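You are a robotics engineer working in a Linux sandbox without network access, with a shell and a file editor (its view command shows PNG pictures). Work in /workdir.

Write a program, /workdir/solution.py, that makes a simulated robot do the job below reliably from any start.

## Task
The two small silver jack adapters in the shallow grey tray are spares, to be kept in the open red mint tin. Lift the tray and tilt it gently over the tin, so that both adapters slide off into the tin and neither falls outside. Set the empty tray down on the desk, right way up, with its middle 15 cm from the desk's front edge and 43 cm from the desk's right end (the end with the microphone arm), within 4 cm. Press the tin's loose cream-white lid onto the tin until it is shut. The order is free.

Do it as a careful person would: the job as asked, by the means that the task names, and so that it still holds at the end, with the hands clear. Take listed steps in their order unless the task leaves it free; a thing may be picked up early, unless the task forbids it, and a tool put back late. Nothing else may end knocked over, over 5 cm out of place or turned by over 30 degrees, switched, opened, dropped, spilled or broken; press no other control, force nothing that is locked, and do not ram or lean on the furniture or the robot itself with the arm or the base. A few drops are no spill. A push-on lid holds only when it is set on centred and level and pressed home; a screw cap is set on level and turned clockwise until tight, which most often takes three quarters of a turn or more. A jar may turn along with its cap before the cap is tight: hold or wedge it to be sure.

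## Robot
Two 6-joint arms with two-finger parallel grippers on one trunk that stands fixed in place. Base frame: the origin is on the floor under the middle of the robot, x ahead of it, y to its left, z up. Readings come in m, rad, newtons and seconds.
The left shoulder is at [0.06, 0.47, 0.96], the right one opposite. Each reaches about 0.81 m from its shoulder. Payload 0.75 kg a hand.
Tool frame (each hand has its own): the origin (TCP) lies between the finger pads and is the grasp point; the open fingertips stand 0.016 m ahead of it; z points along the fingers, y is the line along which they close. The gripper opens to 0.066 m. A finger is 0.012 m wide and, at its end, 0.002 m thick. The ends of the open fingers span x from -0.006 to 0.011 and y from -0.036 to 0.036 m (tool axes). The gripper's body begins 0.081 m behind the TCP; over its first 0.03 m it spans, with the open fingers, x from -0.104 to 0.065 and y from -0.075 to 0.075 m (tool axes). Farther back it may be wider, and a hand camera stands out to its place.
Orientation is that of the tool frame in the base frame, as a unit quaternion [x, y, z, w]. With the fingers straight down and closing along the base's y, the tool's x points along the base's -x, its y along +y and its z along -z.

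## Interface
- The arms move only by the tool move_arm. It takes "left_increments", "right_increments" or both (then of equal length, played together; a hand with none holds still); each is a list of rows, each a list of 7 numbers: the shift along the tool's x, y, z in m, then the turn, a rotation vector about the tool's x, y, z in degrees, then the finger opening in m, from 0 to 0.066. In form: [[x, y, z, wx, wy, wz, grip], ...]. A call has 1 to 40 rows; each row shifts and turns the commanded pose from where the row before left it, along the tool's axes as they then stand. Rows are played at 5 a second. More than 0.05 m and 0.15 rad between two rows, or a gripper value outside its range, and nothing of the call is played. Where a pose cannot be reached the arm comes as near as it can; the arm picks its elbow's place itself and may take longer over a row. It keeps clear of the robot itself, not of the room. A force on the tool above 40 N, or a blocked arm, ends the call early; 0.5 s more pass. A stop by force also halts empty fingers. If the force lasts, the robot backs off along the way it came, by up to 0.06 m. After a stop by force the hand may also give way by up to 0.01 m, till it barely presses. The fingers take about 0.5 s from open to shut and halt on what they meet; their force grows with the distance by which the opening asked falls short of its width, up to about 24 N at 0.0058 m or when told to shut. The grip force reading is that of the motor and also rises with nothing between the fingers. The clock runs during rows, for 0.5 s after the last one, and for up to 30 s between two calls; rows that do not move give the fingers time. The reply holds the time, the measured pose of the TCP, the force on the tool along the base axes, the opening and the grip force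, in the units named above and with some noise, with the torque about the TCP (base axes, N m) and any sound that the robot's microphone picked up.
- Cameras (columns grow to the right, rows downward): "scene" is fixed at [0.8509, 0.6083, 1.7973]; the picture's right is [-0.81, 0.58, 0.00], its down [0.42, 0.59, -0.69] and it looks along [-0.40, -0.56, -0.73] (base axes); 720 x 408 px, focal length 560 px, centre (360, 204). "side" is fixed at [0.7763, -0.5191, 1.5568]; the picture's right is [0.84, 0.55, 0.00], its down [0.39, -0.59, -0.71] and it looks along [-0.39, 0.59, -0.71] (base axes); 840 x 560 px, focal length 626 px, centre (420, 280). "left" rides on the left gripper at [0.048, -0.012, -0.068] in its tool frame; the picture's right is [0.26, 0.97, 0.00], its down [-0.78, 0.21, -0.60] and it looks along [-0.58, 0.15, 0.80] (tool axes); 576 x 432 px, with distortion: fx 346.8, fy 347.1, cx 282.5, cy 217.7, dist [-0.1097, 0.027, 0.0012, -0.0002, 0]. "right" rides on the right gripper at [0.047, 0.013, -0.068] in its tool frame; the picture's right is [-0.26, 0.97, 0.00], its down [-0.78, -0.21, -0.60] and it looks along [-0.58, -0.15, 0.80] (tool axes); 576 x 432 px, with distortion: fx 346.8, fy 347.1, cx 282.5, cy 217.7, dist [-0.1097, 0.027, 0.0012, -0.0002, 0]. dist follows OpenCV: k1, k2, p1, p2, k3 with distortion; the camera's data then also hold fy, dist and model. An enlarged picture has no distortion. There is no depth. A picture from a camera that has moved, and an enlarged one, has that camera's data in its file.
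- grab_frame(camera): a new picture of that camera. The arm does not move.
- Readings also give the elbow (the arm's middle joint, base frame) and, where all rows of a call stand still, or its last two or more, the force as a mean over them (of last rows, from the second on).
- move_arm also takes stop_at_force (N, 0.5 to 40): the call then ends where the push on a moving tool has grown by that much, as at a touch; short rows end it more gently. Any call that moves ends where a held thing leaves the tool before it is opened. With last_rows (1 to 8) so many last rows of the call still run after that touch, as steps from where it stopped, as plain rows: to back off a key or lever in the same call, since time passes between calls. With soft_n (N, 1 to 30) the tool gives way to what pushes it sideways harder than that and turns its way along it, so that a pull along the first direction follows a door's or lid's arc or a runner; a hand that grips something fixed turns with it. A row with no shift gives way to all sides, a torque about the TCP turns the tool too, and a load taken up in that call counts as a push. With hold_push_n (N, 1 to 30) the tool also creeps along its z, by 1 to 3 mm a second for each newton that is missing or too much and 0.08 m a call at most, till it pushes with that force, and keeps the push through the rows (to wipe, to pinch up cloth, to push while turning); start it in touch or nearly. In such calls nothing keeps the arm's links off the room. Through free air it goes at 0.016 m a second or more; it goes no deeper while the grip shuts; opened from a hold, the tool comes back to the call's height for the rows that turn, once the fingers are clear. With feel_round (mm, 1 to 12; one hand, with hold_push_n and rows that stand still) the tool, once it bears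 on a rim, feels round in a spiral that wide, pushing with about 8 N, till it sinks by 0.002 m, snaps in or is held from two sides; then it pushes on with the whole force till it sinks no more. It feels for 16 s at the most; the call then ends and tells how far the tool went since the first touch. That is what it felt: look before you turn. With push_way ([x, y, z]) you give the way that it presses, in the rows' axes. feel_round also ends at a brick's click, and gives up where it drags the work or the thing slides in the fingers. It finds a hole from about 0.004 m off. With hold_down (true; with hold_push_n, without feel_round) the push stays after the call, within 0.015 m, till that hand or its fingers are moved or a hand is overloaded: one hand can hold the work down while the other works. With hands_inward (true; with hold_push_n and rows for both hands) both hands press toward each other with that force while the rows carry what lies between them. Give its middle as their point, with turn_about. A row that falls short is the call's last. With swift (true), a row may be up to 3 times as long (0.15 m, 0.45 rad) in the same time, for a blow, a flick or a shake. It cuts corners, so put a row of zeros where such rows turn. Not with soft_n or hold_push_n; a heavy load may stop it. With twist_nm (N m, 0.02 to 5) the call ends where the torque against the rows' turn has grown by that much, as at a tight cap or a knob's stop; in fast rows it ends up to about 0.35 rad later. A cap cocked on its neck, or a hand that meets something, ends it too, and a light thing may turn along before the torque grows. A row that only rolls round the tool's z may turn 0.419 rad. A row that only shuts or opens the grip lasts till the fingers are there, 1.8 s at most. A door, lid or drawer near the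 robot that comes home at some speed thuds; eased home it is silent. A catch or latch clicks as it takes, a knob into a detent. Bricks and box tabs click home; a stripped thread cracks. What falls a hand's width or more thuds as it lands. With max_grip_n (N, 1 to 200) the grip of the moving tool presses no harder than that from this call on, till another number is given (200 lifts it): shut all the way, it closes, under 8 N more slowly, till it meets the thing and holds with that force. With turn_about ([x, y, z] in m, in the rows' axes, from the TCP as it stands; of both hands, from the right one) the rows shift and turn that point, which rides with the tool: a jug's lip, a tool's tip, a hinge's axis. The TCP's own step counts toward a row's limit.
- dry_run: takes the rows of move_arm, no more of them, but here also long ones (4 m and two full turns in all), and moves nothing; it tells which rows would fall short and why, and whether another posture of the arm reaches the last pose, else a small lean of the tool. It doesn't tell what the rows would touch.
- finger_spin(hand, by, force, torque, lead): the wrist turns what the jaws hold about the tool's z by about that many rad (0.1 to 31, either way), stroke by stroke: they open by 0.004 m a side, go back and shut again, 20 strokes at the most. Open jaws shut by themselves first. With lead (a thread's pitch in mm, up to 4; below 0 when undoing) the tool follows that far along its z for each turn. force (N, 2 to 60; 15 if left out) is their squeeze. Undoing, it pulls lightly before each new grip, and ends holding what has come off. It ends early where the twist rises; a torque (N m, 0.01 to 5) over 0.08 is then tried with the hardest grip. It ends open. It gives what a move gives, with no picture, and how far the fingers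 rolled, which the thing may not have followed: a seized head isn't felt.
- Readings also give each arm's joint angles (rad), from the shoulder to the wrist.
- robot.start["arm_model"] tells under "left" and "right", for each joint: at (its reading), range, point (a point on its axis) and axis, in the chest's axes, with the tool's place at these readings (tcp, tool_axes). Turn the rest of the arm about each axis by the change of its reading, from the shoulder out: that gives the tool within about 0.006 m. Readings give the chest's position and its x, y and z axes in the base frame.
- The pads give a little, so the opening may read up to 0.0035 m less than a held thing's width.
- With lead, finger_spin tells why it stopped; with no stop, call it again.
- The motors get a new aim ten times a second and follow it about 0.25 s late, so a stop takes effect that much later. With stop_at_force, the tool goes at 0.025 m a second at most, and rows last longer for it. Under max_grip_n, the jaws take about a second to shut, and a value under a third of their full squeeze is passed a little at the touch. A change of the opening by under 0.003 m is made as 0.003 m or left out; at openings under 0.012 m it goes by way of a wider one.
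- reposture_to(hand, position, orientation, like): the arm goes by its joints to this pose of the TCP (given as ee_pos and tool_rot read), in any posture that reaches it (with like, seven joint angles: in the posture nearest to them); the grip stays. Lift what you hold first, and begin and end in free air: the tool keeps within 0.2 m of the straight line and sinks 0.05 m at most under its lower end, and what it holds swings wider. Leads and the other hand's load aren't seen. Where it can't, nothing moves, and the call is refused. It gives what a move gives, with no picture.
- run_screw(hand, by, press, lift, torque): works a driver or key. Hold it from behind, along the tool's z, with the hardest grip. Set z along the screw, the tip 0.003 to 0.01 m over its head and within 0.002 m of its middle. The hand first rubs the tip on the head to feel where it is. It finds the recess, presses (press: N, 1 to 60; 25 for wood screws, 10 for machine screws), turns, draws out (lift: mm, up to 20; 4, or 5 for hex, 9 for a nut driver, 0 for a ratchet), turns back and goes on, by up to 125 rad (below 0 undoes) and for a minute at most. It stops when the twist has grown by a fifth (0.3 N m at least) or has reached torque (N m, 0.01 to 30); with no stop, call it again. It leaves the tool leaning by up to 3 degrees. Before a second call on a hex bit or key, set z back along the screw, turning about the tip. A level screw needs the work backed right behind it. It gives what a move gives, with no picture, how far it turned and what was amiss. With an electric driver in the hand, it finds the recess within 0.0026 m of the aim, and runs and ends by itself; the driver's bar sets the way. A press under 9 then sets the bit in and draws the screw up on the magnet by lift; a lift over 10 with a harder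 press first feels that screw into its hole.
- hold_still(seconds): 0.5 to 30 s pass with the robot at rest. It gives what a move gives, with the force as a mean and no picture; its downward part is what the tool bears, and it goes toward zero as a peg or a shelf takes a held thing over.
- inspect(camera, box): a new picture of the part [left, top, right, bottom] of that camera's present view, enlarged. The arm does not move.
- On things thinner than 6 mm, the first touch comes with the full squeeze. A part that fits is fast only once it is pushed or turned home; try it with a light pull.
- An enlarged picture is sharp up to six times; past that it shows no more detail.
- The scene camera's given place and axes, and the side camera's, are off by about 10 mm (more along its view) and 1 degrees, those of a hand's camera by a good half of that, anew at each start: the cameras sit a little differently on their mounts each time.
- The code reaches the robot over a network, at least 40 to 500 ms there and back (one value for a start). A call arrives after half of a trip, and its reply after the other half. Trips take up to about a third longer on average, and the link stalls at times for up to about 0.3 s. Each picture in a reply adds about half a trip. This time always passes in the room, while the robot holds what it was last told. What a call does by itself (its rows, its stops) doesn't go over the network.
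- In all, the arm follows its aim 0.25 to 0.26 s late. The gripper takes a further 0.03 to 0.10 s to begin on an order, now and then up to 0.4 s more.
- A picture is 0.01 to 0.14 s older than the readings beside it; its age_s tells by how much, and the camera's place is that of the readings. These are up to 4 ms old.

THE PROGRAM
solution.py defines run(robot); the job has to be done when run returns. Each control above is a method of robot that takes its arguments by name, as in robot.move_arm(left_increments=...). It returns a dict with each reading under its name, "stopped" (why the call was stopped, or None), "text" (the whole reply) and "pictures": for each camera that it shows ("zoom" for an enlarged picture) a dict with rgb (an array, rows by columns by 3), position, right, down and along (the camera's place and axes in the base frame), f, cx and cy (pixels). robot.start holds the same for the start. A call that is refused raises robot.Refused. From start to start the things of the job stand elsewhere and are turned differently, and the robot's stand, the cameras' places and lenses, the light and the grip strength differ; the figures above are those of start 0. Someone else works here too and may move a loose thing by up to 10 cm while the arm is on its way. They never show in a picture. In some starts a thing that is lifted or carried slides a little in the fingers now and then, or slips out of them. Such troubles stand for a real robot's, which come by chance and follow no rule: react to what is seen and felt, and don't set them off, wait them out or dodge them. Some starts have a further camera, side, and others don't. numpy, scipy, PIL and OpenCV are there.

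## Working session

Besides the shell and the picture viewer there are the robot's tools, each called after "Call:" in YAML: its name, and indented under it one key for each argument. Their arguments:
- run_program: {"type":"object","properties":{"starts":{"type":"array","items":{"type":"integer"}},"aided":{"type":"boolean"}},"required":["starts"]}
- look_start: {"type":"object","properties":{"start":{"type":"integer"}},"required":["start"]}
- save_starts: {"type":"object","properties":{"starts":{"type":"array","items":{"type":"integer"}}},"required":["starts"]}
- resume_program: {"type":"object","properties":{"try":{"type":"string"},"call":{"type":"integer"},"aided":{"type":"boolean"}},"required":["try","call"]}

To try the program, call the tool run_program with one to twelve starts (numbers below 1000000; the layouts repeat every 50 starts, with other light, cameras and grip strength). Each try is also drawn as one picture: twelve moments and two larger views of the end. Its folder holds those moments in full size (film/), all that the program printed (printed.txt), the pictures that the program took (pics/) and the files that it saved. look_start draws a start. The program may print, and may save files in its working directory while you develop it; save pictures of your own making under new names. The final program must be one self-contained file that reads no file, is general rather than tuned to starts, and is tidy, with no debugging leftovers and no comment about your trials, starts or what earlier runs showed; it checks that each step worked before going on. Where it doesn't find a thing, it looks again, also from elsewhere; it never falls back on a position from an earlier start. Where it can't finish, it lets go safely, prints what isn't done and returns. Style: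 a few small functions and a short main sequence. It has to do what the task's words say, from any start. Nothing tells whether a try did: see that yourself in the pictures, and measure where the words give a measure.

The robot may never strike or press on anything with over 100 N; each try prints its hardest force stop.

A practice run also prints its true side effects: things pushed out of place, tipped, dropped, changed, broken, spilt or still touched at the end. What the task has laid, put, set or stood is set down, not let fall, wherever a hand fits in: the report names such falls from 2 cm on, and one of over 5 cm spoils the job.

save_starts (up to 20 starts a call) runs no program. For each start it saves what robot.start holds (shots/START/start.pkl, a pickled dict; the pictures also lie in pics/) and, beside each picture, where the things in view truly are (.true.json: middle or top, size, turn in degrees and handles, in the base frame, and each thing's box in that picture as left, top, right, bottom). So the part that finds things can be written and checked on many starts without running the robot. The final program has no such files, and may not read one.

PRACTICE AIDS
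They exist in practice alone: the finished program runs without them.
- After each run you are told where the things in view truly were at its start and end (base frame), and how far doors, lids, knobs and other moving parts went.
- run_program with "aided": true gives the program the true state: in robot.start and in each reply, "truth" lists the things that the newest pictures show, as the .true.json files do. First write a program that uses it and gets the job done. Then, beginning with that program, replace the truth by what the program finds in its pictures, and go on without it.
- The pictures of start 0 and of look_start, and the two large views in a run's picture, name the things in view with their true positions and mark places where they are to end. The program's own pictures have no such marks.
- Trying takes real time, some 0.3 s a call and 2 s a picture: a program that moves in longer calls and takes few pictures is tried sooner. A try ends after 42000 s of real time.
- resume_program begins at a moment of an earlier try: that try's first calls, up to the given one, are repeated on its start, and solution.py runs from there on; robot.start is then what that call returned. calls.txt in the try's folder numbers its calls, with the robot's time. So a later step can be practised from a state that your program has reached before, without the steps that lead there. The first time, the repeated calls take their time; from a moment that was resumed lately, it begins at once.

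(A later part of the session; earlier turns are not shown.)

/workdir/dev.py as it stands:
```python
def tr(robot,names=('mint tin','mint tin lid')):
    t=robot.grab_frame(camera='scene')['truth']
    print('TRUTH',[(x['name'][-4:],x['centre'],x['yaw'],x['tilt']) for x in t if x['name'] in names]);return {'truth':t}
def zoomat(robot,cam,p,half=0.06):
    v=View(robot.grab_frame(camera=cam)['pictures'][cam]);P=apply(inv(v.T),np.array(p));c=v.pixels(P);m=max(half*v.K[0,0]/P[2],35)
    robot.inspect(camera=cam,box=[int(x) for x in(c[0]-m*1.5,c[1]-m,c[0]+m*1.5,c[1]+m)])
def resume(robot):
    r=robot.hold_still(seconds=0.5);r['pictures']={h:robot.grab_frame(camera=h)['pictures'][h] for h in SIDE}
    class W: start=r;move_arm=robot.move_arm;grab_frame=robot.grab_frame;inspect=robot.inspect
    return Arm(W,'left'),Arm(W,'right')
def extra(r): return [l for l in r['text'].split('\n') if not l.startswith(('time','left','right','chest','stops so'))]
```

```bash
cd /workdir; cat src/b_vision.py; cat src/log.py src/dev.py 2>/dev/null || cat log.py dev.py
```

```text
# ---------------------------------------------------------------- seeing

def redness(r, g, b):
    return (r - 1.6 * g + 0.6 * np.minimum(b, g)) / (r + 25)


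def greyness(r, g, b):
    return (np.minimum(r, b) + 1) / (np.maximum(r, b) + 15)


def whiteness(r, g, b):
    return b / 255


def woodiness(r, g, b):
    return (r - b) / 255


def darkness(r, g, b):
    return -np.log(r + 40)


def ring(length, width, radius, z):
    """The corner points of a level rectangle with rounded corners."""
    angles = np.radians([a + 90 * k for k in range(4) for a in (0, 30, 60, 90)])
    corners = np.repeat([[1, 1], [-1, 1], [-1, -1], [1, -1]], 4, 0)
    middles = corners * [length / 2 - radius, width / 2 - radius]
    return np.c_[middles + radius * np.c_[np.cos(angles), np.sin(angles)], np.full(16, z)]


# A shape stands out by a colour measure along the silhouette of one of its hulls. The tray has
# four, since its long and its short outer walls may each be lit or dark.
Shape = namedtuple('Shape', 'name length width height colour hulls')
TIN = Shape('tin', 0.065, 0.05, 0.07, redness,
            [np.r_[ring(0.065, 0.05, 0.003, 0), ring(0.065, 0.05, 0.003, 0.07)]])
LID = Shape('lid', 0.068, 0.053, 0.012, whiteness, [ring(0.068, 0.053, 0.003, 0.012)])
TRAY = Shape('tray', 0.15, 0.1, 0.014, greyness,
             [np.r_[ring(0.15, 0.1, 0.005, 0.014), ring(length, width, 0.005, 0)]
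              for length, width in product((0.15, 0.1), (0.1, 0.05))])
TILTED_TRAY = TRAY._replace(hulls=TRAY.hulls[:1])
TRAY_WALL, TRAY_FLOOR = 0.0025, 0.0035


class Picture:
    """A camera's picture with its lens and its pose."""

    def __init__(self, data):
        self.rgb = cv2.GaussianBlur(data['rgb'].astype(np.float32), (0, 0), 0.7)
        axes = np.array([data['right'], data['down'], data['along']]).T
        self.pose = frame(Rotation.from_matrix(axes).as_matrix(), data['position'])
        self.focal = np.array([data['f'], data.get('fy', data['f'])])
        self.centre = np.array([data['cx'], data['cy']]) - 0.5
        self.distortion = data.get('dist', np.zeros(5))

    def colour(self, measure):
        return measure(*cv2.split(self.rgb)).astype(np.float32)

    def project(self, points):
        x, y, z = np.moveaxis(apply(inv(self.pose), points), -1, 0)
        x, y = np.clip([x, y] / np.maximum(z, 1e-6), -1.5, 1.5)
        k1, k2, p1, p2, _ = self.distortion
        r = x * x + y * y
        gain = 1 + k1 * r + k2 * r * r + 2 * (p1 * y + p2 * x)
        return np.stack([x * gain + p2 * r, y * gain + p1 * r], -1) * self.focal + self.centre

    def scale(self, T):
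        """Pixels per metre at a pose."""
        return self.focal[0] / max((inv(self.pose) @ T)[2, 3], 0.05)


def sample(image, pixels):
    """The image's values at a grid of pixels; NaN outside the image."""
    return cv2.remap(image, pixels.astype(np.float32), None, cv2.INTER_LINEAR,
                     borderValue=(np.nan,) * 3)


def overhead(picture, measure, plane, xs, ys):
    """A colour measure as seen from above on a plane, with a row for each x."""
    grid = np.stack([*np.meshgrid(xs, ys, indexing='ij'), np.zeros((len(xs), len(ys)))], -1)
    return sample(picture.colour(measure), picture.project(apply(plane, grid)))


def silhouette(picture, hull, T):
    """The edges that bound a hull in the picture, as pairs of points in its own frame."""
    pixels = picture.project(apply(T, hull)).astype(np.float32)
    order = cv2.convexHull(pixels, returnPoints=False).ravel()
    return list(zip(hull[order], hull[np.roll(order, -1)]))


def tray_edges(picture, T):
    """Where the tray's bright rim and its foot may stand out."""
    foot, outer, inner = (silhouette(picture, hull, T) for hull in (
        TRAY.hulls[0], ring(0.15, 0.1, 0.005, 0.014), ring(0.145, 0.095, 0.003, 0.014)))
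    return [(a, b) for a, b in foot if a[2] + b[2] == 0] + outer + [(b, a) for a, b in inner]


def trace(picture, edges, T, spacing):
    """Points along the edges and the outward normal of each in the picture."""
    points, ways = [], []
    for a, b in edges:
        count = round(norm(b - a) / spacing)
        points += [a + (b - a) * (k + 0.5) / count for k in range(count)]
        ways += [b - a] * count
    points, ways = np.array(points), np.array(ways)
    way = picture.project(apply(T, points + 0.01 * ways)) - picture.project(apply(T, points))
    return points, way[:, ::-1] * [1, -1] / (norm(way, axis=1, keepdims=True) + 1e-9)


def search(picture, image, edges, T, span, spacing):
    """For several depths: the best contrast across the edges within the span, and its pose."""
    steps = np.linspace(-span, span, 17)
    points, normals = trace(picture, edges, T, spacing)
    normals = normals * max(0.1 * span * picture.scale(T), 2)
    for depth in np.linspace(-1.2 * span, 1.2 * span, 7):
        shifts = np.array(list(product(steps, steps, [depth]))) @ picture.pose[:3, :3].T
        pixels = picture.project(apply(T, points) + shifts[:, None])
        contrast = sample(image, pixels - normals) - sample(image, pixels + normals)
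        scores = np.clip(np.nan_to_num(contrast), -0.2, 0.2).mean(1)
        yield scores.max(), shift(*shifts[scores.argmax()]) @ T


def nearest_edges(image, pixels, normals, reach):
    """Where the image falls most steeply along each normal, and how far to trust that."""
    steps = np.arange(-reach - 3, reach + 3.1, 0.5)
    profiles = sample(image, pixels[:, None] + steps[:, None] * normals[:, None])
    slopes = np.nan_to_num(-2 * gaussian_filter1d(profiles, 1.5, order=1, mode='nearest'))
    k = 6 + np.argmax(slopes[:, 6:-6] * (1 - 0.4 * (steps[6:-6] / reach) ** 2), 1)
    a, b, c = (slopes[np.arange(len(k)), k + i] for i in (-1, 0, 1))
    offsets = steps[k] + np.clip(0.25 * (a - c) / np.minimum(a - 2 * b + c, -1e-9), -0.5, 0.5)
    return pixels + offsets[:, None] * normals, (b > 0.015) * np.clip(b / 0.05, 0, 1)


def refine(picture, image, edges_at, T, spacing, leeway, reaches=(12, 8, 5, 3, 3)):
    """Fit a pose to the image's edges. Returns it and the share of edge points that agree."""
    prior, x = np.diag(np.array(leeway) ** -2.0), np.zeros(6)
    for reach in reaches:
        points, normals = trace(picture, edges_at(T @ twist(x)), T @ twist(x), spacing)
        pixels = picture.project(apply(T @ twist(x), points))
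        found, trust = nearest_edges(image, pixels, normals, reach)

        def misfit(x):
            return ((picture.project(apply(T @ twist(x), points)) - found) * normals).sum(1)

        for _ in range(4):
            r = misfit(x)
            J = np.array([(misfit(x + 1e-5 * e) - r) / 1e-5 for e in np.eye(6)])
            weighted = J * trust / (1 + (4 * r / reach) ** 2) ** 2 / (reach / 2) ** 2
            x = x - np.linalg.solve(weighted @ J.T + prior, weighted @ r + prior @ x)
    return T @ twist(x), np.mean(trust / (1 + (misfit(x) / 1.5) ** 4))


def fit(picture, shape, guess, span=0.02, turns=(0,), sway=0.08):
    """The pose of a shape near a guess, and the share of its outline that is seen there."""
    image, spacing = picture.colour(shape.colour), shape.length / 12
    leeway, fits = (0.03, 0.03, 0.03, sway, sway, sway), []
    for hull in shape.hulls:
        starts = [start for T in (guess @ turn('z', angle) for angle in turns)
                  for start in search(picture, image, silhouette(picture, hull, T), T, span, spacing)]
        fits += [refine(picture, image, lambda T: silhouette(picture, hull, T), T, spacing / 4, leeway)
                 for _, T in sorted(starts, key=lambda start: -start[0])[:6]]
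    if shape is TRAY:
        image = picture.colour(whiteness)
        fits = [refine(picture, image, lambda T: tray_edges(picture, T), T, spacing / 4, leeway, (5, 3, 3))
                for T, _ in fits]
    return max(fits, key=lambda result: result[1])


def spot(picture, shape, near, radius):
    """The likeliest pose of a shape that stands in the plane of near, within a radius of it."""
    cell, hull = 0.003, shape.hulls[0]
    steps, height = np.arange(-radius - 0.1, radius + 0.1, cell), hull[:, 2].mean()
    plane = shift(*near[:3, 3]) @ shift(z=height)
    image = overhead(picture, shape.colour, plane, steps, steps)
    unseen = np.isnan(image) | (np.hypot(steps[:, None], steps) > radius)
    image = np.nan_to_num(image, nan=np.nanmedian(np.r_[image.ravel(), 0]))
    ray, grid, best = (plane - picture.pose)[:3, 3], np.mgrid[-40:41, -40:41], (-np.inf, near)
    for angle in range(0, 180, 10):
        corners = apply(turn('z', angle), hull) - np.outer(hull[:, 2] - height, ray / ray[2])
        outline = cv2.convexHull(np.int32(corners[:, 1::-1] / cell + 40.5))
        inside = cv2.fillConvexPoly(np.zeros((81, 81)), outline, 1)
        rim = cv2.dilate(inside, np.ones((9, 9))) - inside
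        x, y = np.tensordot(turn('z', -angle)[:2, :2] / [[shape.length], [shape.width]], grid, 1)
        masks = [inside] + [rim * (a > np.abs(b)) for a, b in ((x, y), (-x, y), (y, x), (-y, x))]
        middle, *sides = (cv2.filter2D(image, -1, mask / mask.sum()) for mask in masks)
        score = np.where(unseen, -np.inf, 2 * middle - np.mean(sides, 0) - np.max(sides, 0))
        i, j = np.unravel_index(score.argmax(), score.shape)
        if score[i, j] > best[0]:
            best = score[i, j], shift(*near[:3, 3]) @ shift(steps[i], steps[j]) @ turn('z', angle)
    return facing(best[1], near)


def desk_corner(picture, tray):
    """The desk's front right corner, x pointing away, seen in the plane that the tray lies on."""
    plane = tray @ turn('z', -heading(tray))
    xs, ys = np.arange(-0.35, 0.3, 0.002), np.arange(-0.75, 0.1, 0.002)
    views = {angle: overhead(picture, lambda r, g, b: g, plane @ turn('z', angle), xs, ys)
             for angle in np.arange(-9, 9.1, 0.5)}
    wood = overhead(picture, woodiness, plane, xs, ys) > 0.2
    fronts, ends = [], []
    for angle, view in views.items():
        rise = np.nan_to_num((view[4:] - view[:-4]) * wood[4:])[:, ys > -0.35].mean(1)
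        fronts.append((rise.max(), angle, xs[2 + rise.argmax()]))
    front_rise, front_angle, x = max(fronts)
    for angle, view in views.items():
        rise = np.nan_to_num(view[:, 6:] - view[:, :-6])[np.abs(xs - x - 0.15) < 0.08].mean(0)
        rise *= (ys[3:-3] < -0.2) * (abs(angle - front_angle) <= 2)
        ends.append((rise.max(), ys[3 + rise.argmax()]))
    end_rise, y = max(ends)
    if min(front_rise, end_rise) < 20:
        raise Trouble('the edges of the desk are not seen')
    return plane @ turn('z', front_angle) @ shift(x, y)


def adapter_marks(picture, tray):
    """Where along the tray's length its floor shows the fine lines of shiny things, if at all."""
    xs, ys = np.arange(-0.06, 0.06, 0.001), np.arange(-0.036, 0.036, 0.001)
    image = np.nan_to_num(overhead(picture, darkness, tray @ shift(z=0.008), xs, ys))
    lines = cv2.morphologyEx(image, cv2.MORPH_TOPHAT, np.ones((7, 7)))
    marks = xs[np.nonzero(lines > 0.2)[0]]
    return list(marks) if len(marks) > 30 else []


def finger_edges(opening):
    """The edges of both fingers' ends that a hand's camera sees, in the tool frame."""
    corners = np.array([[10.7, 9.3, -1.1], [6.2, 1.9, 18.9], [6.2, -0.1, 18.9],
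                        [-3.4, -0.1, 18.9], [-10.8, 1.9, -1.1]]) / 1000 + [0, opening / 2, 0]
    edges = [(corners[i + 1], corners[i]) for i in (0, 2, 3)]
    return edges + [(b * [1, -1, 1], a * [1, -1, 1]) for a, b in edges]



import sys,traceback,time
_fit,_marks,_run,_corner,_refine=fit,adapter_marks,run,desk_corner,refine
OUT=open('trace.txt','w')
def say(*a): print(TRUTH.get('call'),*a,file=OUT,flush=True)
def mm(v): return ','.join('%.0f'%(x*1000) for x in v)
def show(T): return mm(T[:3,3])+'/'+','.join('%.0f'%a for a in Rotation.from_matrix(T[:3,:3]).as_euler('xyz',degrees=True))
def fit(picture,shape,guess,span=0.02,turns=(0,),sway=0.08):
    T,q=_fit(picture,shape,guess,span,turns,sway)
    f=sys._getframe(2);tag=f.f_code.co_name if f.f_code.co_name!='find' else f.f_back.f_code.co_name
    name='tilted' if shape is TILTED_TRAY else shape.name
    keep(tag,picture,T=T,shape=name,seen=q,guess=guess,span=span,turns=turns,sway=sway,call=TRUTH['call'])
    try: t=true(shape.name);e='E %s/%.0f'%(mm(apply(T,(0,0,shape.height/2))-apply(t,(0,0,shape.height/2))),heading(inv(facing(t,T))@T))
    except Exception: e=''
    say('#%d'%(len(LOG)-1),tag,name,'%.2f'%q,show(T),'G',mm((T-guess)[:3,3]),e)
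    return T,q
def refine(picture,image,edges_at,T,spacing,leeway,*a):
    T,q=_refine(picture,image,edges_at,T,spacing,leeway,*a)
    if spacing==0.001: keep('cal',picture,seen=q,tool=T);say('#%d'%(len(LOG)-1),'cal %.2f'%q)
    return T,q
def probe(eye,angle):
    t=eye.robot.grab_frame(camera='left').get('truth')
    if not t: return
    g=lambda n:[x for x in t if x['name']==n]
    if not(g('mint tin') and g('badge blank tray')): return
    tin=facing(true('tin',t),WORK);tr_=g('badge blank tray')[0];th=tr_['tilt'];c=apply(inv(tin),tr_['centre']);R=turn('x',-th)
    lip=c+apply(R,(0,.0475,.007));low=c[2]+min(apply(R,(0,.05,.007))[2],apply(R,(0,.05,-.007))[2])-.07
    say('POUR',angle,th,'tin',mm(tin[:2,3]),'lip',mm(lip[:2]),'gap',mm([low]),'ad',[mm(apply(inv(tin),x['centre'])) for x in g('jack adapter')])
def adapter_marks(picture,tray):
    m=_marks(picture,tray);keep('marks',picture,T=tray,shape='tray',seen=len(m));say('#%d'%(len(LOG)-1),'marks',len(m),mm([np.mean(m)]) if m else '');return m
def desk_corner(picture,tray):
    keep('desk',picture,T=tray,shape='tray');return _corner(picture,tray)
def wrap(cls,name,after=None):
    f=getattr(cls,name)
    def g(s,*a,**k):
        try: r=f(s,*a,**k)
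        except Trouble as t: say(name,'TROUBLE',t);raise
        if after: after(s,r,*a,**k)
        return r
    setattr(cls,name,g)
def state():
    return [(n,mm(true(n)[:3,3]),round(heading(true(n)))) for n in('tin','lid') if NAMES[n] in TRUTH['all']]
wrap(Arm,'touch_down',lambda s,r,goal:say('touch',s.side,mm((s.pose-goal)[:3,3]),round(s.reading[s.side+'_contact_force'][2])))
wrap(Arm,'grip',lambda s,r,w:say('grip',s.side,s.width))
wrap(Arm,'press',lambda s,r,f:say('press',f,s.reading['stopped']))
MOV=open('moves.txt','w')
def mv(s,r,*a,**k):
    f=sys._getframe(2);n=f.f_code.co_name+'<'+f.f_back.f_code.co_name+'<'+f.f_back.f_back.f_code.co_name
    print(TRUTH['call'],s.side[0],n,'pose',','.join('%.1f'%(x*1000) for x in s.pose[:3,3]),'cmd-pose',mm((s.command-s.pose)[:3,3]),'F',np.round(s.reading[s.side+'_contact_force']).astype(int).tolist(),'q',np.degrees(s.reading[s.side+'_joint angles']).round().astype(int).tolist(),'w',s.width,file=MOV,flush=True)
wrap(Arm,'move',mv)
wrap(Job,'take',lambda s,r,shape,p:say('took',shape.name,r[0].side,'lean %.0f'%(180-tilt(r[0].grasp)),'to',show(r[0].way[-1]) if r[0].way else ''))
wrap(Job,'measure_desk',lambda s,r:say('DESK',show(s.corner),'tray rel',show(inv(s.corner)@s.at['tray']),'true',mm(true('tray')[:2,3]-np.array(TRUTH['all']['studio desk']['top'][:2])+[.18,.71]) if 'studio desk' in TRUTH['all'] else ''))
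wrap(Job,'attempt',lambda s,r,step:say('==== STEP',step.__name__,r,state()))
def run(robot):
    try: _run(Spy(robot))
    finally: dump()


# ---- dev
import pickle
np.set_printoptions(precision=4,suppress=True,linewidth=200)
LOG=[];TRUTH={}
def show(T): return 'mm %s deg %s'%((T[:3,3]*1000).round(1),Rotation.from_matrix(T[:3,:3]).as_euler('xyz',degrees=True).round(1))
NAMES={'tin':'mint tin','lid':'mint tin lid','tray':'badge blank tray'}
def true(n,truth=None):
    t=[t for t in (truth or TRUTH['all'].values()) if t['name']==NAMES.get(n,n)][0]
    return shift(*(np.array(t['centre'])-[0,0,t['size'][2]/2]))@turn('z',t['yaw'])
class Spy:
    def __init__(s,robot):
        s.robot=robot;s.start=robot.start;s.Refused=robot.Refused;TRUTH['all']={};s.note(robot.start);s.n=0
    def note(s,r):
        for t in r.get('truth') or []: TRUTH['all'][t['name']]=t
        if r.get('truth'): TRUTH['last']=r['truth']
        for k,p in (r.get('pictures') or {}).items(): TRUTH['pic']=p
        TRUTH['time']=r.get('time_s')
    def __getattr__(s,k):
        f=getattr(s.robot,k)
        def g(**a):
            r=f(**a);s.note(r);s.n+=1;TRUTH['call']=s.n;return r
        return g
def keep(tag,picture,**k): LOG.append(dict(tag=tag,pic=TRUTH['pic'],pose=picture.pose,truth=dict(TRUTH['all']),last=TRUTH.get('last'),**k))
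def dump(): pickle.dump(LOG,open('log.pkl','wb'))
def tr(robot,names=('mint tin','mint tin lid'),cam='scene'):
    t=robot.grab_frame(camera=cam)['truth']
    print('TRUTH',[(x['name'][-4:],x['centre'],x['yaw'],x['tilt']) for x in t if x['name'] in names]);return t
```

```bash
cd /workdir; ls runs runs/016*; f=$(ls -d runs/016*/*/ 2>/dev/null | head -1); echo $f; find runs/016* -name 'moves.txt' -o -name trace.txt
```

```text
runs:
003_start0
004_start13
004_start18
004_start5
005_start1
005_start5
006_start39
007_start39
008_start39
009_start39
010_start0
010_start12
010_start2
010_start20
010_start29
010_start7
011_start0
011_start20
011_start33
011_start9
012_start39
013_start39
014_start3
015_start3
016_start3

runs/016_start3:
calls.txt
film
film.png
log.pkl
moves.txt
pics
printed.txt
solution.py
trace.txt
runs/016_start3/film/
runs/016_start3/moves.txt
runs/016_start3/trace.txt
```

```bash
cd /workdir; cut -c1-150 runs/016_start3/trace.txt | grep -v POUR | tail -60; wc -l runs/016_start3/moves.txt
```

```text
104 #19 tilt_tray tilted 0.73 486,31,922/-46,-1,76 G -5,7,0 E 5,-1,-7/3
108 #20 tilt_tray tin 0.95 456,32,789/-1,-0,74 G 0,-0,-0 E 9,-4,-11/0
109 #21 tilt_tray tilted 0.74 500,21,924/-60,-1,73 G 2,-4,-3 E 6,-4,-7/2
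114 #22 tilt_tray tin 0.95 456,32,789/-1,-0,74 G 0,0,-0 E 9,-4,-11/0
115 #23 tilt_tray tilted 0.68 494,19,919/-74,-1,74 G 2,-5,-3 E 8,-5,-8/2
119 #24 tilt_tray tin 0.79 456,33,790/-1,-1,74 G -0,0,0 E 9,-4,-10/0
120 #25 tilt_tray tilted 0.64 484,24,918/-83,1,73 G 0,-2,-1 E 8,-7,-9/1
159 touch right 0,1,-1 3
169 #26 measure_desk tray 0.72 454,-256,801/-1,0,70 G -7,-3,1 E 25,-26,1/-4
171 #28 marks 0 
171 DESK 284,-677,800/0,0,-4 tray rel 140,432,0/0,0,74 true 139,440
171 ==== STEP pour True [('tin', '438,36,800', 79), ('lid', '450,150,800', -90)]
171 ==== STEP place_tray True [('tin', '438,36,800', 79), ('lid', '450,150,800', -90)]
175 #29 examine tin 0.90 447,32,797/2,1,-101 G -4,9,-3 E 8,-5,-3/0
178 #30 examine lid 0.93 455,148,798/2,1,-90 G 2,-0,-2 E 5,-2,-2/0
180 #31 take lid 0.95 451,146,792/1,0,-90 G -4,-1,-5 E 1,-4,-8/0
188 touch left -1,-1,2 8
189 grip left 0.0518
189 took lid left lean 20 to 447,32,888/0,0,-101
193 #32 shut_tin lid 0.68 448,143,822/1,0,-90 G 0,-2,-1 E -1,-6,-6/-0
195 #33 shut_tin lid 0.64 448,32,882/0,-0,-101 G -0,-0,-0 E -2,-7,-8/0
196 #34 shut_tin tin 0.47 439,31,793/1,1,-100 G -10,-1,-1 E 0,-6,-7/1
204 #35 shut_tin lid 0.63 438,30,881/1,1,-100 G 0,0,-0 E -1,-7,-8/1
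205 #36 shut_tin tin 0.36 438,35,793/1,3,-101 G -0,4,0 E 0,-4,-7/0
212 #37 shut_tin lid 0.61 437,31,884/1,3,-100 G 0,-0,0 E -1,-7,-7/1
213 #38 shut_tin tin 0.38 439,35,793/1,3,-100 G 1,-0,0 E 1,-4,-7/1
225 touch left -1,-2,-0 3
237 touch left -0,-1,11 -1
239 press 24 None
243 #39 examine lid 0.96 441,37,869/2,1,-100 G 2,2,-1 E 6,-3,-2/0
245 #40 take lid 0.93 436,34,863/1,0,-99 G -5,-3,-5 E 1,-5,-8/1
249 grip left 0.0518
249 took lid left lean 20 to 
269 touch left -2,-1,-0 1
279 #41 examine lid 0.98 438,36,867/2,1,-101 G 3,-0,-3 E 6,-2,-3/0
281 #42 take lid 0.92 433,33,862/1,0,-101 G -5,-3,-6 E 1,-5,-8/0
285 grip left 0.0518
285 took lid left lean 20 to 439,35,888/0,0,-100
290 #43 shut_tin lid 0.63 433,30,893/1,-1,-100 G -0,-1,0 E -1,-5,-7/1
292 #44 shut_tin lid 0.64 437,34,880/-0,1,-101 G -0,-2,-0 E -1,-7,-7/0
293 #45 shut_tin tin 0.43 433,35,794/1,1,-98 G -4,-0,1 E 0,-5,-6/2
298 #46 shut_tin lid 0.61 430,35,880/1,1,-98 G 0,0,0 E -2,-7,-7/1
299 #47 shut_tin tin 0.43 433,36,794/1,1,-99 G 0,0,0 E 0,-5,-6/1
312 touch left 1,-1,-0 6
332 touch left 0,0,3 2
333 move TROUBLE the left arm stopped: stopped in row 13 (left hand): the force on the tool passed its limit at 40 N (the readings are from after the 
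333 press 32 stopped in row 13 (left hand): the force on the tool passed its limit at 40 N (the readings are from after the stop); the commanded pose 
338 #48 examine lid 0.97 434,42,867/2,1,-100 G 4,-0,-3 E 5,-2,-3/1
340 #49 take lid 0.94 429,39,862/1,0,-100 G -5,-2,-5 E 1,-5,-8/1
344 grip left 0.0519
344 took lid left lean 20 to 
363 touch left 0,-2,-1 4
367 ==== STEP shut_tin True [('tin', '430,42,800', 79), ('lid', '430,42,870', -101)]
370 #50 examine lid 0.96 436,40,868/2,1,-101 G 2,1,-2 E 6,-2,-2/0
372 #51 take lid 0.94 431,37,862/1,0,-101 G -5,-2,-6 E 1,-5,-8/0
376 grip left 0.0519
376 took lid left lean 20 to 359,44,870/0,0,-29
393 touch left -0,-1,3 3
400 #52 examine lid 0.98 364,42,866/2,-2,-29 G 5,-4,-4 E 6,-5,-4/1
400 ==== STEP return_tin True [('tin', '357,47,800', 151), ('lid', '357,47,870', -30)]
315 runs/016_start3/moves.txt
```

```bash
cd /workdir; awk '$1>=178 && $1<=400' runs/016_start3/moves.txt | sed 's/ q \[.*\]//; s/cmd-pose/d/; s/ pose//; s/ w 0.*//' | cut -c1-110
```

```text
179 l take<g<shut_tin 451.6,175.8,876.1 d 2,2,-2 F [-17, 8, 0]
181 l nudge<settle<touch_down 455.7,170.4,836.1 d -4,2,-7 F [5, -2, 6]
182 l nudge<settle<touch_down 450.9,169.9,830.4 d -4,2,-7 F [3, 0, 5]
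183 l nudge<touch_down<g 449.2,170.6,825.7 d -3,2,-6 F [1, 1, 5]
184 l nudge<touch_down<g 448.6,171.1,821.7 d -2,1,-6 F [-2, 2, 6]
185 l nudge<touch_down<g 448.6,170.4,816.9 d -0,1,-6 F [-7, 3, 5]
186 l nudge<touch_down<g 449.1,169.8,816.8 d 1,1,-9 F [-7, 6, 15]
187 l nudge<touch_down<g 449.4,169.5,816.8 d 2,2,-13 F [-8, 8, 21]
188 l touch_down<g<take 449.3,169.6,816.8 d -1,2,-5 F [-6, 5, 8]
189 l set_fingers<grip<g 448.8,169.6,816.8 d -0,2,-5 F [-6, 4, 6]
190 l nudge<settle<lift 443.5,173.7,821.9 d 5,-2,17 F [-2, 1, -11]
191 l nudge<settle<lift 447.3,169.3,843.6 d 6,-2,19 F [-3, 1, -10]
192 l lift<shut_tin<attempt 447.9,169.0,844.5 d 6,-2,18 F [-1, -1, -9]
194 l shut_tin<attempt<g 453.5,58.7,904.8 d -1,-1,-2 F [-20, 17, -2]
197 l nudge<settle<shut_tin 443.8,54.7,895.3 d -3,-0,5 F [14, -12, 2]
198 l nudge<settle<shut_tin 440.5,56.5,889.3 d -2,-1,18 F [22, -19, -1]
199 l nudge<settle<shut_tin 439.8,55.7,898.3 d 1,-1,22 F [9, -8, -5]
200 l nudge<settle<shut_tin 441.1,55.0,903.1 d 2,-1,21 F [-4, 3, -8]
201 l nudge<settle<shut_tin 441.2,54.9,903.7 d 3,-0,20 F [7, -6, -5]
202 l nudge<settle<shut_tin 442.1,55.5,904.2 d 3,-0,18 F [7, -8, -4]
203 l shut_tin<attempt<g 442.3,55.5,904.5 d 2,-0,18 F [8, -7, -4]
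206 l nudge<settle<shut_tin 444.2,58.3,903.6 d -2,-2,17 F [9, -7, -4]
207 l nudge<settle<shut_tin 439.4,56.4,903.1 d -1,-2,17 F [4, -4, -6]
208 l nudge<settle<shut_tin 438.7,56.7,903.6 d 1,-2,17 F [-1, 2, -7]
209 l nudge<settle<shut_tin 438.7,56.3,904.7 d 2,-2,15 F [-7, 7, -7]
210 l nudge<settle<shut_tin 440.2,56.5,906.0 d 2,-2,12 F [-8, 8, -6]
211 l shut_tin<attempt<g 440.5,55.6,907.9 d 2,-1,10 F [-11, 10, -6]
214 l nudge<settle<touch_down 441.7,54.9,908.6 d 1,1,5 F [10, -11, 2]
215 l nudge<settle<touch_down 441.6,57.6,902.3 d -0,0,6 F [13, -13, 2]
216 l nudge<touch_down<g 441.3,58.0,901.4 d -1,-0,3 F [5, -6, 1]
217 l nudge<touch_down<g 441.7,58.0,899.9 d -2,-1,1 F [11, -8, 4]
218 l nudge<touch_down<g 441.6,58.0,899.8 d -3,-2,-3 F [-12, 11, 0]
219 l nudge<touch_down<g 441.9,56.4,899.1 d -4,-2,-7 F [2, -1, 6]
220 l nudge<touch_down<g 440.8,56.3,895.5 d -4,-1,-7 F [-2, 2, 4]
221 l nudge<touch_down<g 440.0,56.5,892.5 d -4,-0,-8 F [4, -3, 7]
222 l nudge<touch_down<g 440.1,56.7,888.7 d -3,0,-8 F [0, 1, 6]
223 l nudge<touch_down<g 440.9,54.9,887.0 d -4,3,-11 F [15, -10, 14]
224 l nudge<touch_down<g 440.9,54.7,886.9 d -4,5,-14 F [10, -9, 15]
225 l touch_down<g<put 439.7,55.6,887.3 d -3,1,-7 F [-11, 10, 3]
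226 l set_fingers<put<shut_tin 439.6,55.7,887.4 d -3,1,-7 F [0, -1, 0]
227 l nudge<settle<put 435.5,59.5,895.5 d 1,-3,15 F [-9, 7, -7]
228 l nudge<settle<put 438.4,55.5,907.5 d 3,-2,25 F [-2, 1, -9]
229 l nudge<settle<put 439.1,54.7,918.1 d 3,-2,24 F [-1, 1, -9]
230 l put<shut_tin<attempt 437.4,62.1,919.3 d 3,-0,22 F [2, -2, -8]
231 l set_fingers<shut_tin<attempt 437.5,63.1,920.4 d 3,-1,21 F [7, -7, -4]
232 l nudge<settle<touch_down 437.2,35.3,916.4 d -1,-2,18 F [15, -15, -2]
233 l nudge<settle<touch_down 434.4,34.6,912.1 d -2,-2,19 F [17, -19, -1]
234 l nudge<touch_down<g 432.4,33.5,908.9 d -2,-1,18 F [17, -19, -2]
235 l nudge<touch_down<g 432.3,33.5,909.0 d -1,0,14 F [8, -10, -2]
236 l nudge<touch_down<g 432.7,33.9,909.0 d -0,1,10 F [0, -2, -3]
237 l touch_down<g<shut_tin 432.8,33.9,908.7 d -2,-1,18 F [16, -18, -1]
238 l press<g<shut_tin 421.6,43.7,900.4 d -5,9,-21 F [12, -16, 14]
239 l press<g<shut_tin 427.2,35.0,909.7 d 4,-2,17 F [1, -4, -4]
240 l nudge<settle<shut_tin 432.8,34.0,923.2 d 4,-2,20 F [-4, 4, -8]
241 l examine<take<g 355.2,109.0,981.5 d -3,0,10 F [13, -15, 0]
244 l take<g<try_lid 442.6,67.6,946.9 d 2,-1,-1 F [-20, 16, -4]
246 l nudge<settle<take 444.6,57.9,921.7 d -3,-1,-7 F [4, -2, 6]
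247 l nudge<settle<take 440.4,56.7,916.2 d -3,-0,-8 F [4, -4, 7]
248 l nudge<settle<take 440.4,57.5,885.9 d -4,0,-8 F [3, -4, 7]
249 l set_fingers<grip<g 439.7,57.0,885.2 d -3,1,-7 F [0, -1, 7]
251 l nudge<settle<lift 436.4,60.0,892.7 d 0,-2,14 F [-7, 8, -6]
252 l nudge<settle<lift 439.0,58.0,902.3 d 1,-3,24 F [-2, 1, -9]
253 l nudge<settle<lift 439.7,56.7,914.2 d 1,-3,23 F [2, -3, -8]
254 l lift<try_lid<shut_tin 440.0,56.7,914.8 d 1,-3,23 F [3, -4, -8]
256 l nudge<settle<touch_down 442.0,56.1,909.8 d -1,-1,15 F [18, -16, 1]
257 l nudge<settle<touch_down 440.4,57.3,906.2 d -2,-1,10 F [15, -12, 2]
258 l nudge<touch_down<g 439.8,57.4,906.1 d -2,-1,7 F [9, -10, 0]
259 l nudge<touch_down<g 439.6,57.8,905.9 d -1,-1,3 F [4, -4, 1]
260 l nudge<touch_down<g 439.0,58.4,905.7 d -0,-1,-1 F [-7, 6, 0]
261 l nudge<touch_down<g 439.0,58.2,904.1 d 1,-2,-3 F [-10, 9, 2]
262 l nudge<touch_down<g 439.8,57.6,900.7 d 1,-1,-4 F [-9, 6, 3]
263 l nudge<touch_down<g 440.4,57.7,897.5 d 0,-1,-5 F [-7, 6, 2]
264 l nudge<touch_down<g 442.0,56.6,894.4 d -2,-0,-6 F [0, 2, 4]
265 l nudge<touch_down<g 441.3,57.6,891.2 d -3,-0,-7 F [4, -4, 6]
266 l nudge<touch_down<g 439.9,57.4,887.8 d -3,0,-7 F [4, -4, 7]
267 l nudge<touch_down<g 439.9,56.7,886.2 d -3,1,-10 F [-7, 7, 6]
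268 l nudge<touch_down<g 440.1,56.5,886.0 d -3,3,-13 F [4, -2, 12]
269 l touch_down<g<put 438.3,56.9,885.7 d -2,1,-5 F [-13, 11, 1]
270 l set_fingers<put<try_lid 438.0,56.8,885.9 d -1,1,-5 F [1, -1, 0]
271 l nudge<settle<put 434.3,61.3,890.7 d 3,-3,20 F [-7, 4, -8]
272 l nudge<settle<put 439.5,56.8,911.6 d 1,-3,24 F [-2, 2, -9]
273 l put<try_lid<shut_tin 438.3,63.7,920.1 d 1,0,19 F [14, -13, -4]
274 l set_fingers<let_go<clear 438.3,63.9,920.5 d 1,-0,19 F [13, -12, -3]
275 l let_go<clear<attempt 437.6,71.0,952.8 d 2,-1,22 F [-1, 0, -10]
276 l park<<lambda><clear 242.3,300.8,1018.5 d -2,-1,2 F [12, -8, 4]
277 l examine<take<g 352.5,114.2,992.1 d 1,-4,-0 F [-10, 13, -4]
280 l take<g<shut_tin 440.8,66.8,945.9 d 2,-1,-2 F [-20, 17, -5]
282 l nudge<settle<take 442.2,57.7,919.1 d -3,-1,-7 F [4, -3, 7]
283 l nudge<settle<take 436.8,56.9,911.6 d -3,-1,-5 F [7, -5, 6]
284 l nudge<settle<take 437.2,56.3,885.8 d -3,-0,-7 F [5, -2, 6]
285 l set_fingers<grip<g 437.4,55.9,885.3 d -3,0,-6 F [11, -9, 10]
286 l nudge<settle<lift 434.4,58.8,894.0 d 0,-3,13 F [-8, 9, -6]
287 l nudge<settle<lift 435.7,58.0,900.2 d 2,-5,26 F [0, 2, -10]
288 l nudge<settle<lift 437.8,55.6,913.7 d 1,-4,26 F [-2, 1, -9]
289 l lift<shut_tin<attempt 437.4,54.9,914.5 d 2,-4,25 F [1, -1, -8]
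291 l shut_tin<attempt<g 442.0,60.7,902.4 d 1,-1,-0 F [-19, 17, -2]
294 l nudge<settle<shut_tin 438.0,62.6,886.1 d -2,-2,15 F [20, -17, 0]
295 l nudge<settle<shut_tin 435.7,60.6,898.8 d -2,-1,19 F [20, -17, -3]
296 l nudge<settle<shut_tin 434.9,61.5,901.9 d -2,-2,19 F [21, -18, -1]
297 l shut_tin<attempt<g 433.9,61.5,902.0 d -1,-2,18 F [20, -18, -1]
300 l nudge<touch_down<g 434.7,62.2,901.9 d -1,-3,15 F [14, -13, -2]
301 l nudge<touch_down<g 434.1,61.9,902.7 d 0,-3,10 F [-11, 10, -5]
302 l nudge<touch_down<g 434.8,61.2,904.1 d 1,-4,4 F [-13, 11, -2]
303 l nudge<touch_down<g 436.2,59.5,906.5 d -0,-2,-2 F [-18, 16, -2]
304 l nudge<touch_down<g 436.2,59.7,904.4 d -1,-0,-4 F [-9, 8, 2]
305 l nudge<touch_down<g 435.8,60.2,901.6 d -2,0,-5 F [5, -5, 6]
306 l nudge<touch_down<g 435.3,60.8,898.5 d -2,1,-6 F [-1, 0, 4]
307 l nudge<touch_down<g 434.6,60.1,894.8 d -1,2,-6 F [4, -4, 6]
308 l nudge<touch_down<g 434.9,61.6,890.7 d -1,1,-6 F [3, -4, 6]
309 l nudge<touch_down<g 435.7,61.7,887.0 d -1,1,-7 F [1, -2, 6]
310 l nudge<touch_down<g 436.5,60.8,886.5 d -3,1,-10 F [0, 0, 9]
311 l nudge<touch_down<g 436.9,59.9,885.9 d -4,2,-13 F [13, -11, 16]
312 l touch_down<g<put 436.4,60.0,886.2 d -2,2,-6 F [0, -1, 6]
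313 l set_fingers<put<shut_tin 436.1,60.2,886.4 d -2,2,-6 F [2, -2, 1]
314 l nudge<settle<put 432.9,65.1,893.9 d 2,-3,16 F [-7, 6, -7]
315 l nudge<settle<put 436.9,61.6,908.5 d 1,-5,24 F [0, 1, -8]
316 l nudge<settle<put 438.0,58.5,920.4 d -0,-3,20 F [18, -15, -2]
317 l put<shut_tin<attempt 434.7,67.3,920.9 d 2,-1,19 F [-1, -1, -7]
318 l set_fingers<shut_tin<attempt 435.0,67.5,921.8 d 2,-1,18 F [1, -1, -8]
319 l nudge<settle<touch_down 433.7,39.4,912.9 d -2,-3,19 F [12, -13, -2]
320 l nudge<settle<touch_down 430.4,36.4,914.4 d -2,-2,18 F [17, -19, -2]
321 l nudge<touch_down<g 427.6,35.5,911.6 d -0,-0,17 F [15, -18, 0]
322 l nudge<touch_down<g 429.1,37.1,909.8 d 1,0,15 F [14, -18, 0]
323 l nudge<touch_down<g 429.4,37.4,909.8 d 1,-0,11 F [2, -3, -3]
324 l nudge<touch_down<g 430.0,38.0,909.9 d 1,-1,7 F [1, -2, 1]
325 l nudge<touch_down<g 429.9,38.2,909.8 d 1,-2,3 F [-2, 3, 2]
326 l nudge<touch_down<g 430.0,38.1,909.9 d 1,-2,-1 F [-10, 14, -2]
327 l nudge<touch_down<g 429.6,36.8,905.7 d 1,-2,-1 F [-16, 16, -2]
328 l nudge<touch_down<g 432.6,35.7,906.8 d -2,-0,-6 F [5, -4, 6]
329 l nudge<touch_down<g 431.2,37.7,903.1 d -3,-1,-6 F [4, -4, 6]
330 l nudge<touch_down<g 430.6,37.5,901.0 d -4,-1,-8 F [2, 0, 7]
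331 l nudge<touch_down<g 431.0,36.8,901.0 d -5,-1,-12 F [5, -3, 11]
332 l touch_down<g<shut_tin 429.9,37.5,901.0 d -2,-1,-4 F [-10, 10, 2]
334 l nudge<settle<shut_tin 427.4,39.1,910.2 d 2,-2,16 F [-4, 6, -8]
335 l nudge<settle<shut_tin 429.5,36.1,920.6 d 3,-1,21 F [2, -2, -8]
336 l examine<take<g 348.0,108.2,983.3 d -1,2,8 F [12, -15, 0]
339 l take<g<try_lid 436.1,71.4,948.3 d 1,0,-4 F [-19, 16, -5]
341 l nudge<settle<take 436.3,63.2,919.6 d -2,0,-9 F [4, -3, 7]
342 l nudge<settle<take 432.5,63.6,913.3 d -2,-0,-8 F [5, -4, 6]
343 l nudge<settle<take 432.7,62.1,884.3 d -2,1,-8 F [5, -4, 6]
344 l set_fingers<grip<g 432.8,62.0,883.4 d -2,1,-7 F [3, -1, 5]
346 l nudge<settle<lift 428.2,65.8,889.5 d 2,-3,15 F [-6, 6, -8]
347 l nudge<settle<lift 432.0,62.1,903.1 d 3,-3,23 F [-1, 0, -10]
348 l nudge<settle<lift 434.2,60.2,915.1 d 2,-1,19 F [14, -12, -4]
349 l lift<try_lid<shut_tin 434.4,60.2,915.6 d 2,-1,19 F [13, -12, -4]
351 l nudge<settle<touch_down 433.5,61.3,909.1 d 1,1,10 F [17, -15, 0]
352 l nudge<settle<touch_down 432.8,62.1,907.0 d 1,2,3 F [12, -12, 2]
353 l nudge<settle<touch_down 433.3,63.4,906.5 d -0,1,-3 F [-4, 2, 0]
354 l nudge<settle<touch_down 432.3,64.9,902.2 d 0,-0,-5 F [-18, 17, -3]
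355 l nudge<settle<touch_down 433.4,64.4,902.1 d -0,-2,-6 F [-7, 6, 3]
356 l nudge<touch_down<g 434.0,63.1,898.7 d -2,-1,-7 F [-6, 7, 2]
357 l nudge<touch_down<g 434.4,60.8,897.2 d -3,1,-9 F [5, -2, 6]
358 l nudge<touch_down<g 432.1,63.0,892.3 d -3,1,-8 F [5, -3, 5]
359 l nudge<touch_down<g 431.8,63.6,888.0 d -2,1,-8 F [-3, 4, 3]
360 l nudge<touch_down<g 431.7,63.6,883.9 d -1,0,-8 F [-4, 4, 4]
361 l nudge<touch_down<g 433.6,60.6,883.4 d -2,3,-12 F [7, -5, 11]
362 l nudge<touch_down<g 433.6,60.6,883.4 d -3,5,-16 F [-1, 1, 9]
363 l touch_down<g<put 433.1,61.0,883.5 d -2,3,-8 F [-4, 2, 4]
364 l set_fingers<put<try_lid 432.7,61.0,883.5 d -2,3,-8 F [2, -3, 2]
365 l nudge<settle<put 429.4,65.2,892.4 d 2,-1,13 F [-6, 5, -7]
366 l nudge<settle<put 432.5,62.2,906.1 d 2,-3,21 F [3, -2, -7]
367 l put<try_lid<shut_tin 430.8,67.4,917.2 d 3,1,20 F [-1, 0, -9]
368 l examine<take<g 347.3,115.6,983.6 d -1,0,8 F [14, -14, 2]
371 l take<g<carry 437.8,69.5,946.7 d 2,0,-4 F [-20, 15, -6]
373 l nudge<settle<take 439.4,61.4,918.6 d -2,-0,-10 F [4, -3, 7]
374 l nudge<settle<take 436.1,60.3,911.8 d -3,1,-10 F [2, -1, 5]
375 l nudge<settle<take 434.7,61.0,882.5 d -3,1,-10 F [4, -3, 6]
376 l set_fingers<grip<g 434.8,60.7,882.0 d -3,1,-10 F [13, -9, 12]
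377 l nudge<settle<lift 430.5,64.7,887.1 d 1,-3,13 F [-8, 7, -7]
378 l nudge<settle<lift 434.2,61.3,900.8 d 2,-3,23 F [-1, 1, -10]
379 l nudge<settle<lift 435.5,60.1,909.6 d 1,-3,23 F [0, 0, -10]
380 l lift<carry<return_tin 435.5,59.9,910.4 d 1,-3,22 F [1, -1, -9]
381 l nudge<lay<carry 340.0,53.2,919.3 d -1,-1,13 F [7, -11, -5]
382 l nudge<settle<touch_down 335.7,53.1,903.1 d 0,1,7 F [7, -16, 0]
383 l nudge<settle<touch_down 336.8,55.2,898.9 d 1,1,6 F [6, -15, 0]
384 l nudge<touch_down<g 337.0,56.2,898.9 d 2,0,2 F [0, 0, -2]
385 l nudge<touch_down<g 339.0,56.5,899.5 d 0,-1,-2 F [-2, 8, 0]
386 l nudge<touch_down<g 337.1,56.3,897.4 d 1,-2,-4 F [-8, 15, -1]
387 l nudge<touch_down<g 337.5,55.6,892.7 d 1,-3,-4 F [-9, 16, 1]
388 l nudge<touch_down<g 338.6,54.3,890.2 d -0,-2,-5 F [-6, 12, 1]
389 l nudge<touch_down<g 339.6,52.3,889.9 d -2,1,-9 F [1, -1, 6]
390 l nudge<touch_down<g 338.1,54.2,886.6 d -3,2,-10 F [2, -4, 6]
391 l nudge<touch_down<g 337.9,54.4,885.4 d -3,3,-12 F [-1, 2, 8]
392 l nudge<touch_down<g 337.6,53.9,884.9 d -3,4,-16 F [-4, 7, 8]
393 l touch_down<g<put 337.4,53.9,884.9 d -2,2,-8 F [-2, 3, 3]
394 l set_fingers<put<lay 337.1,53.8,884.9 d -2,3,-8 F [3, -6, 2]
395 l nudge<settle<put 332.6,59.5,890.3 d 3,-3,17 F [-1, 2, -10]
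396 l nudge<settle<put 337.3,53.5,914.4 d 3,-3,17 F [0, -1, -8]
397 l put<lay<carry 332.1,57.2,925.9 d -1,0,13 F [9, -13, -4]
398 l examine<return_tin<attempt 280.5,123.3,986.8 d -0,3,5 F [8, -16, 0]
```

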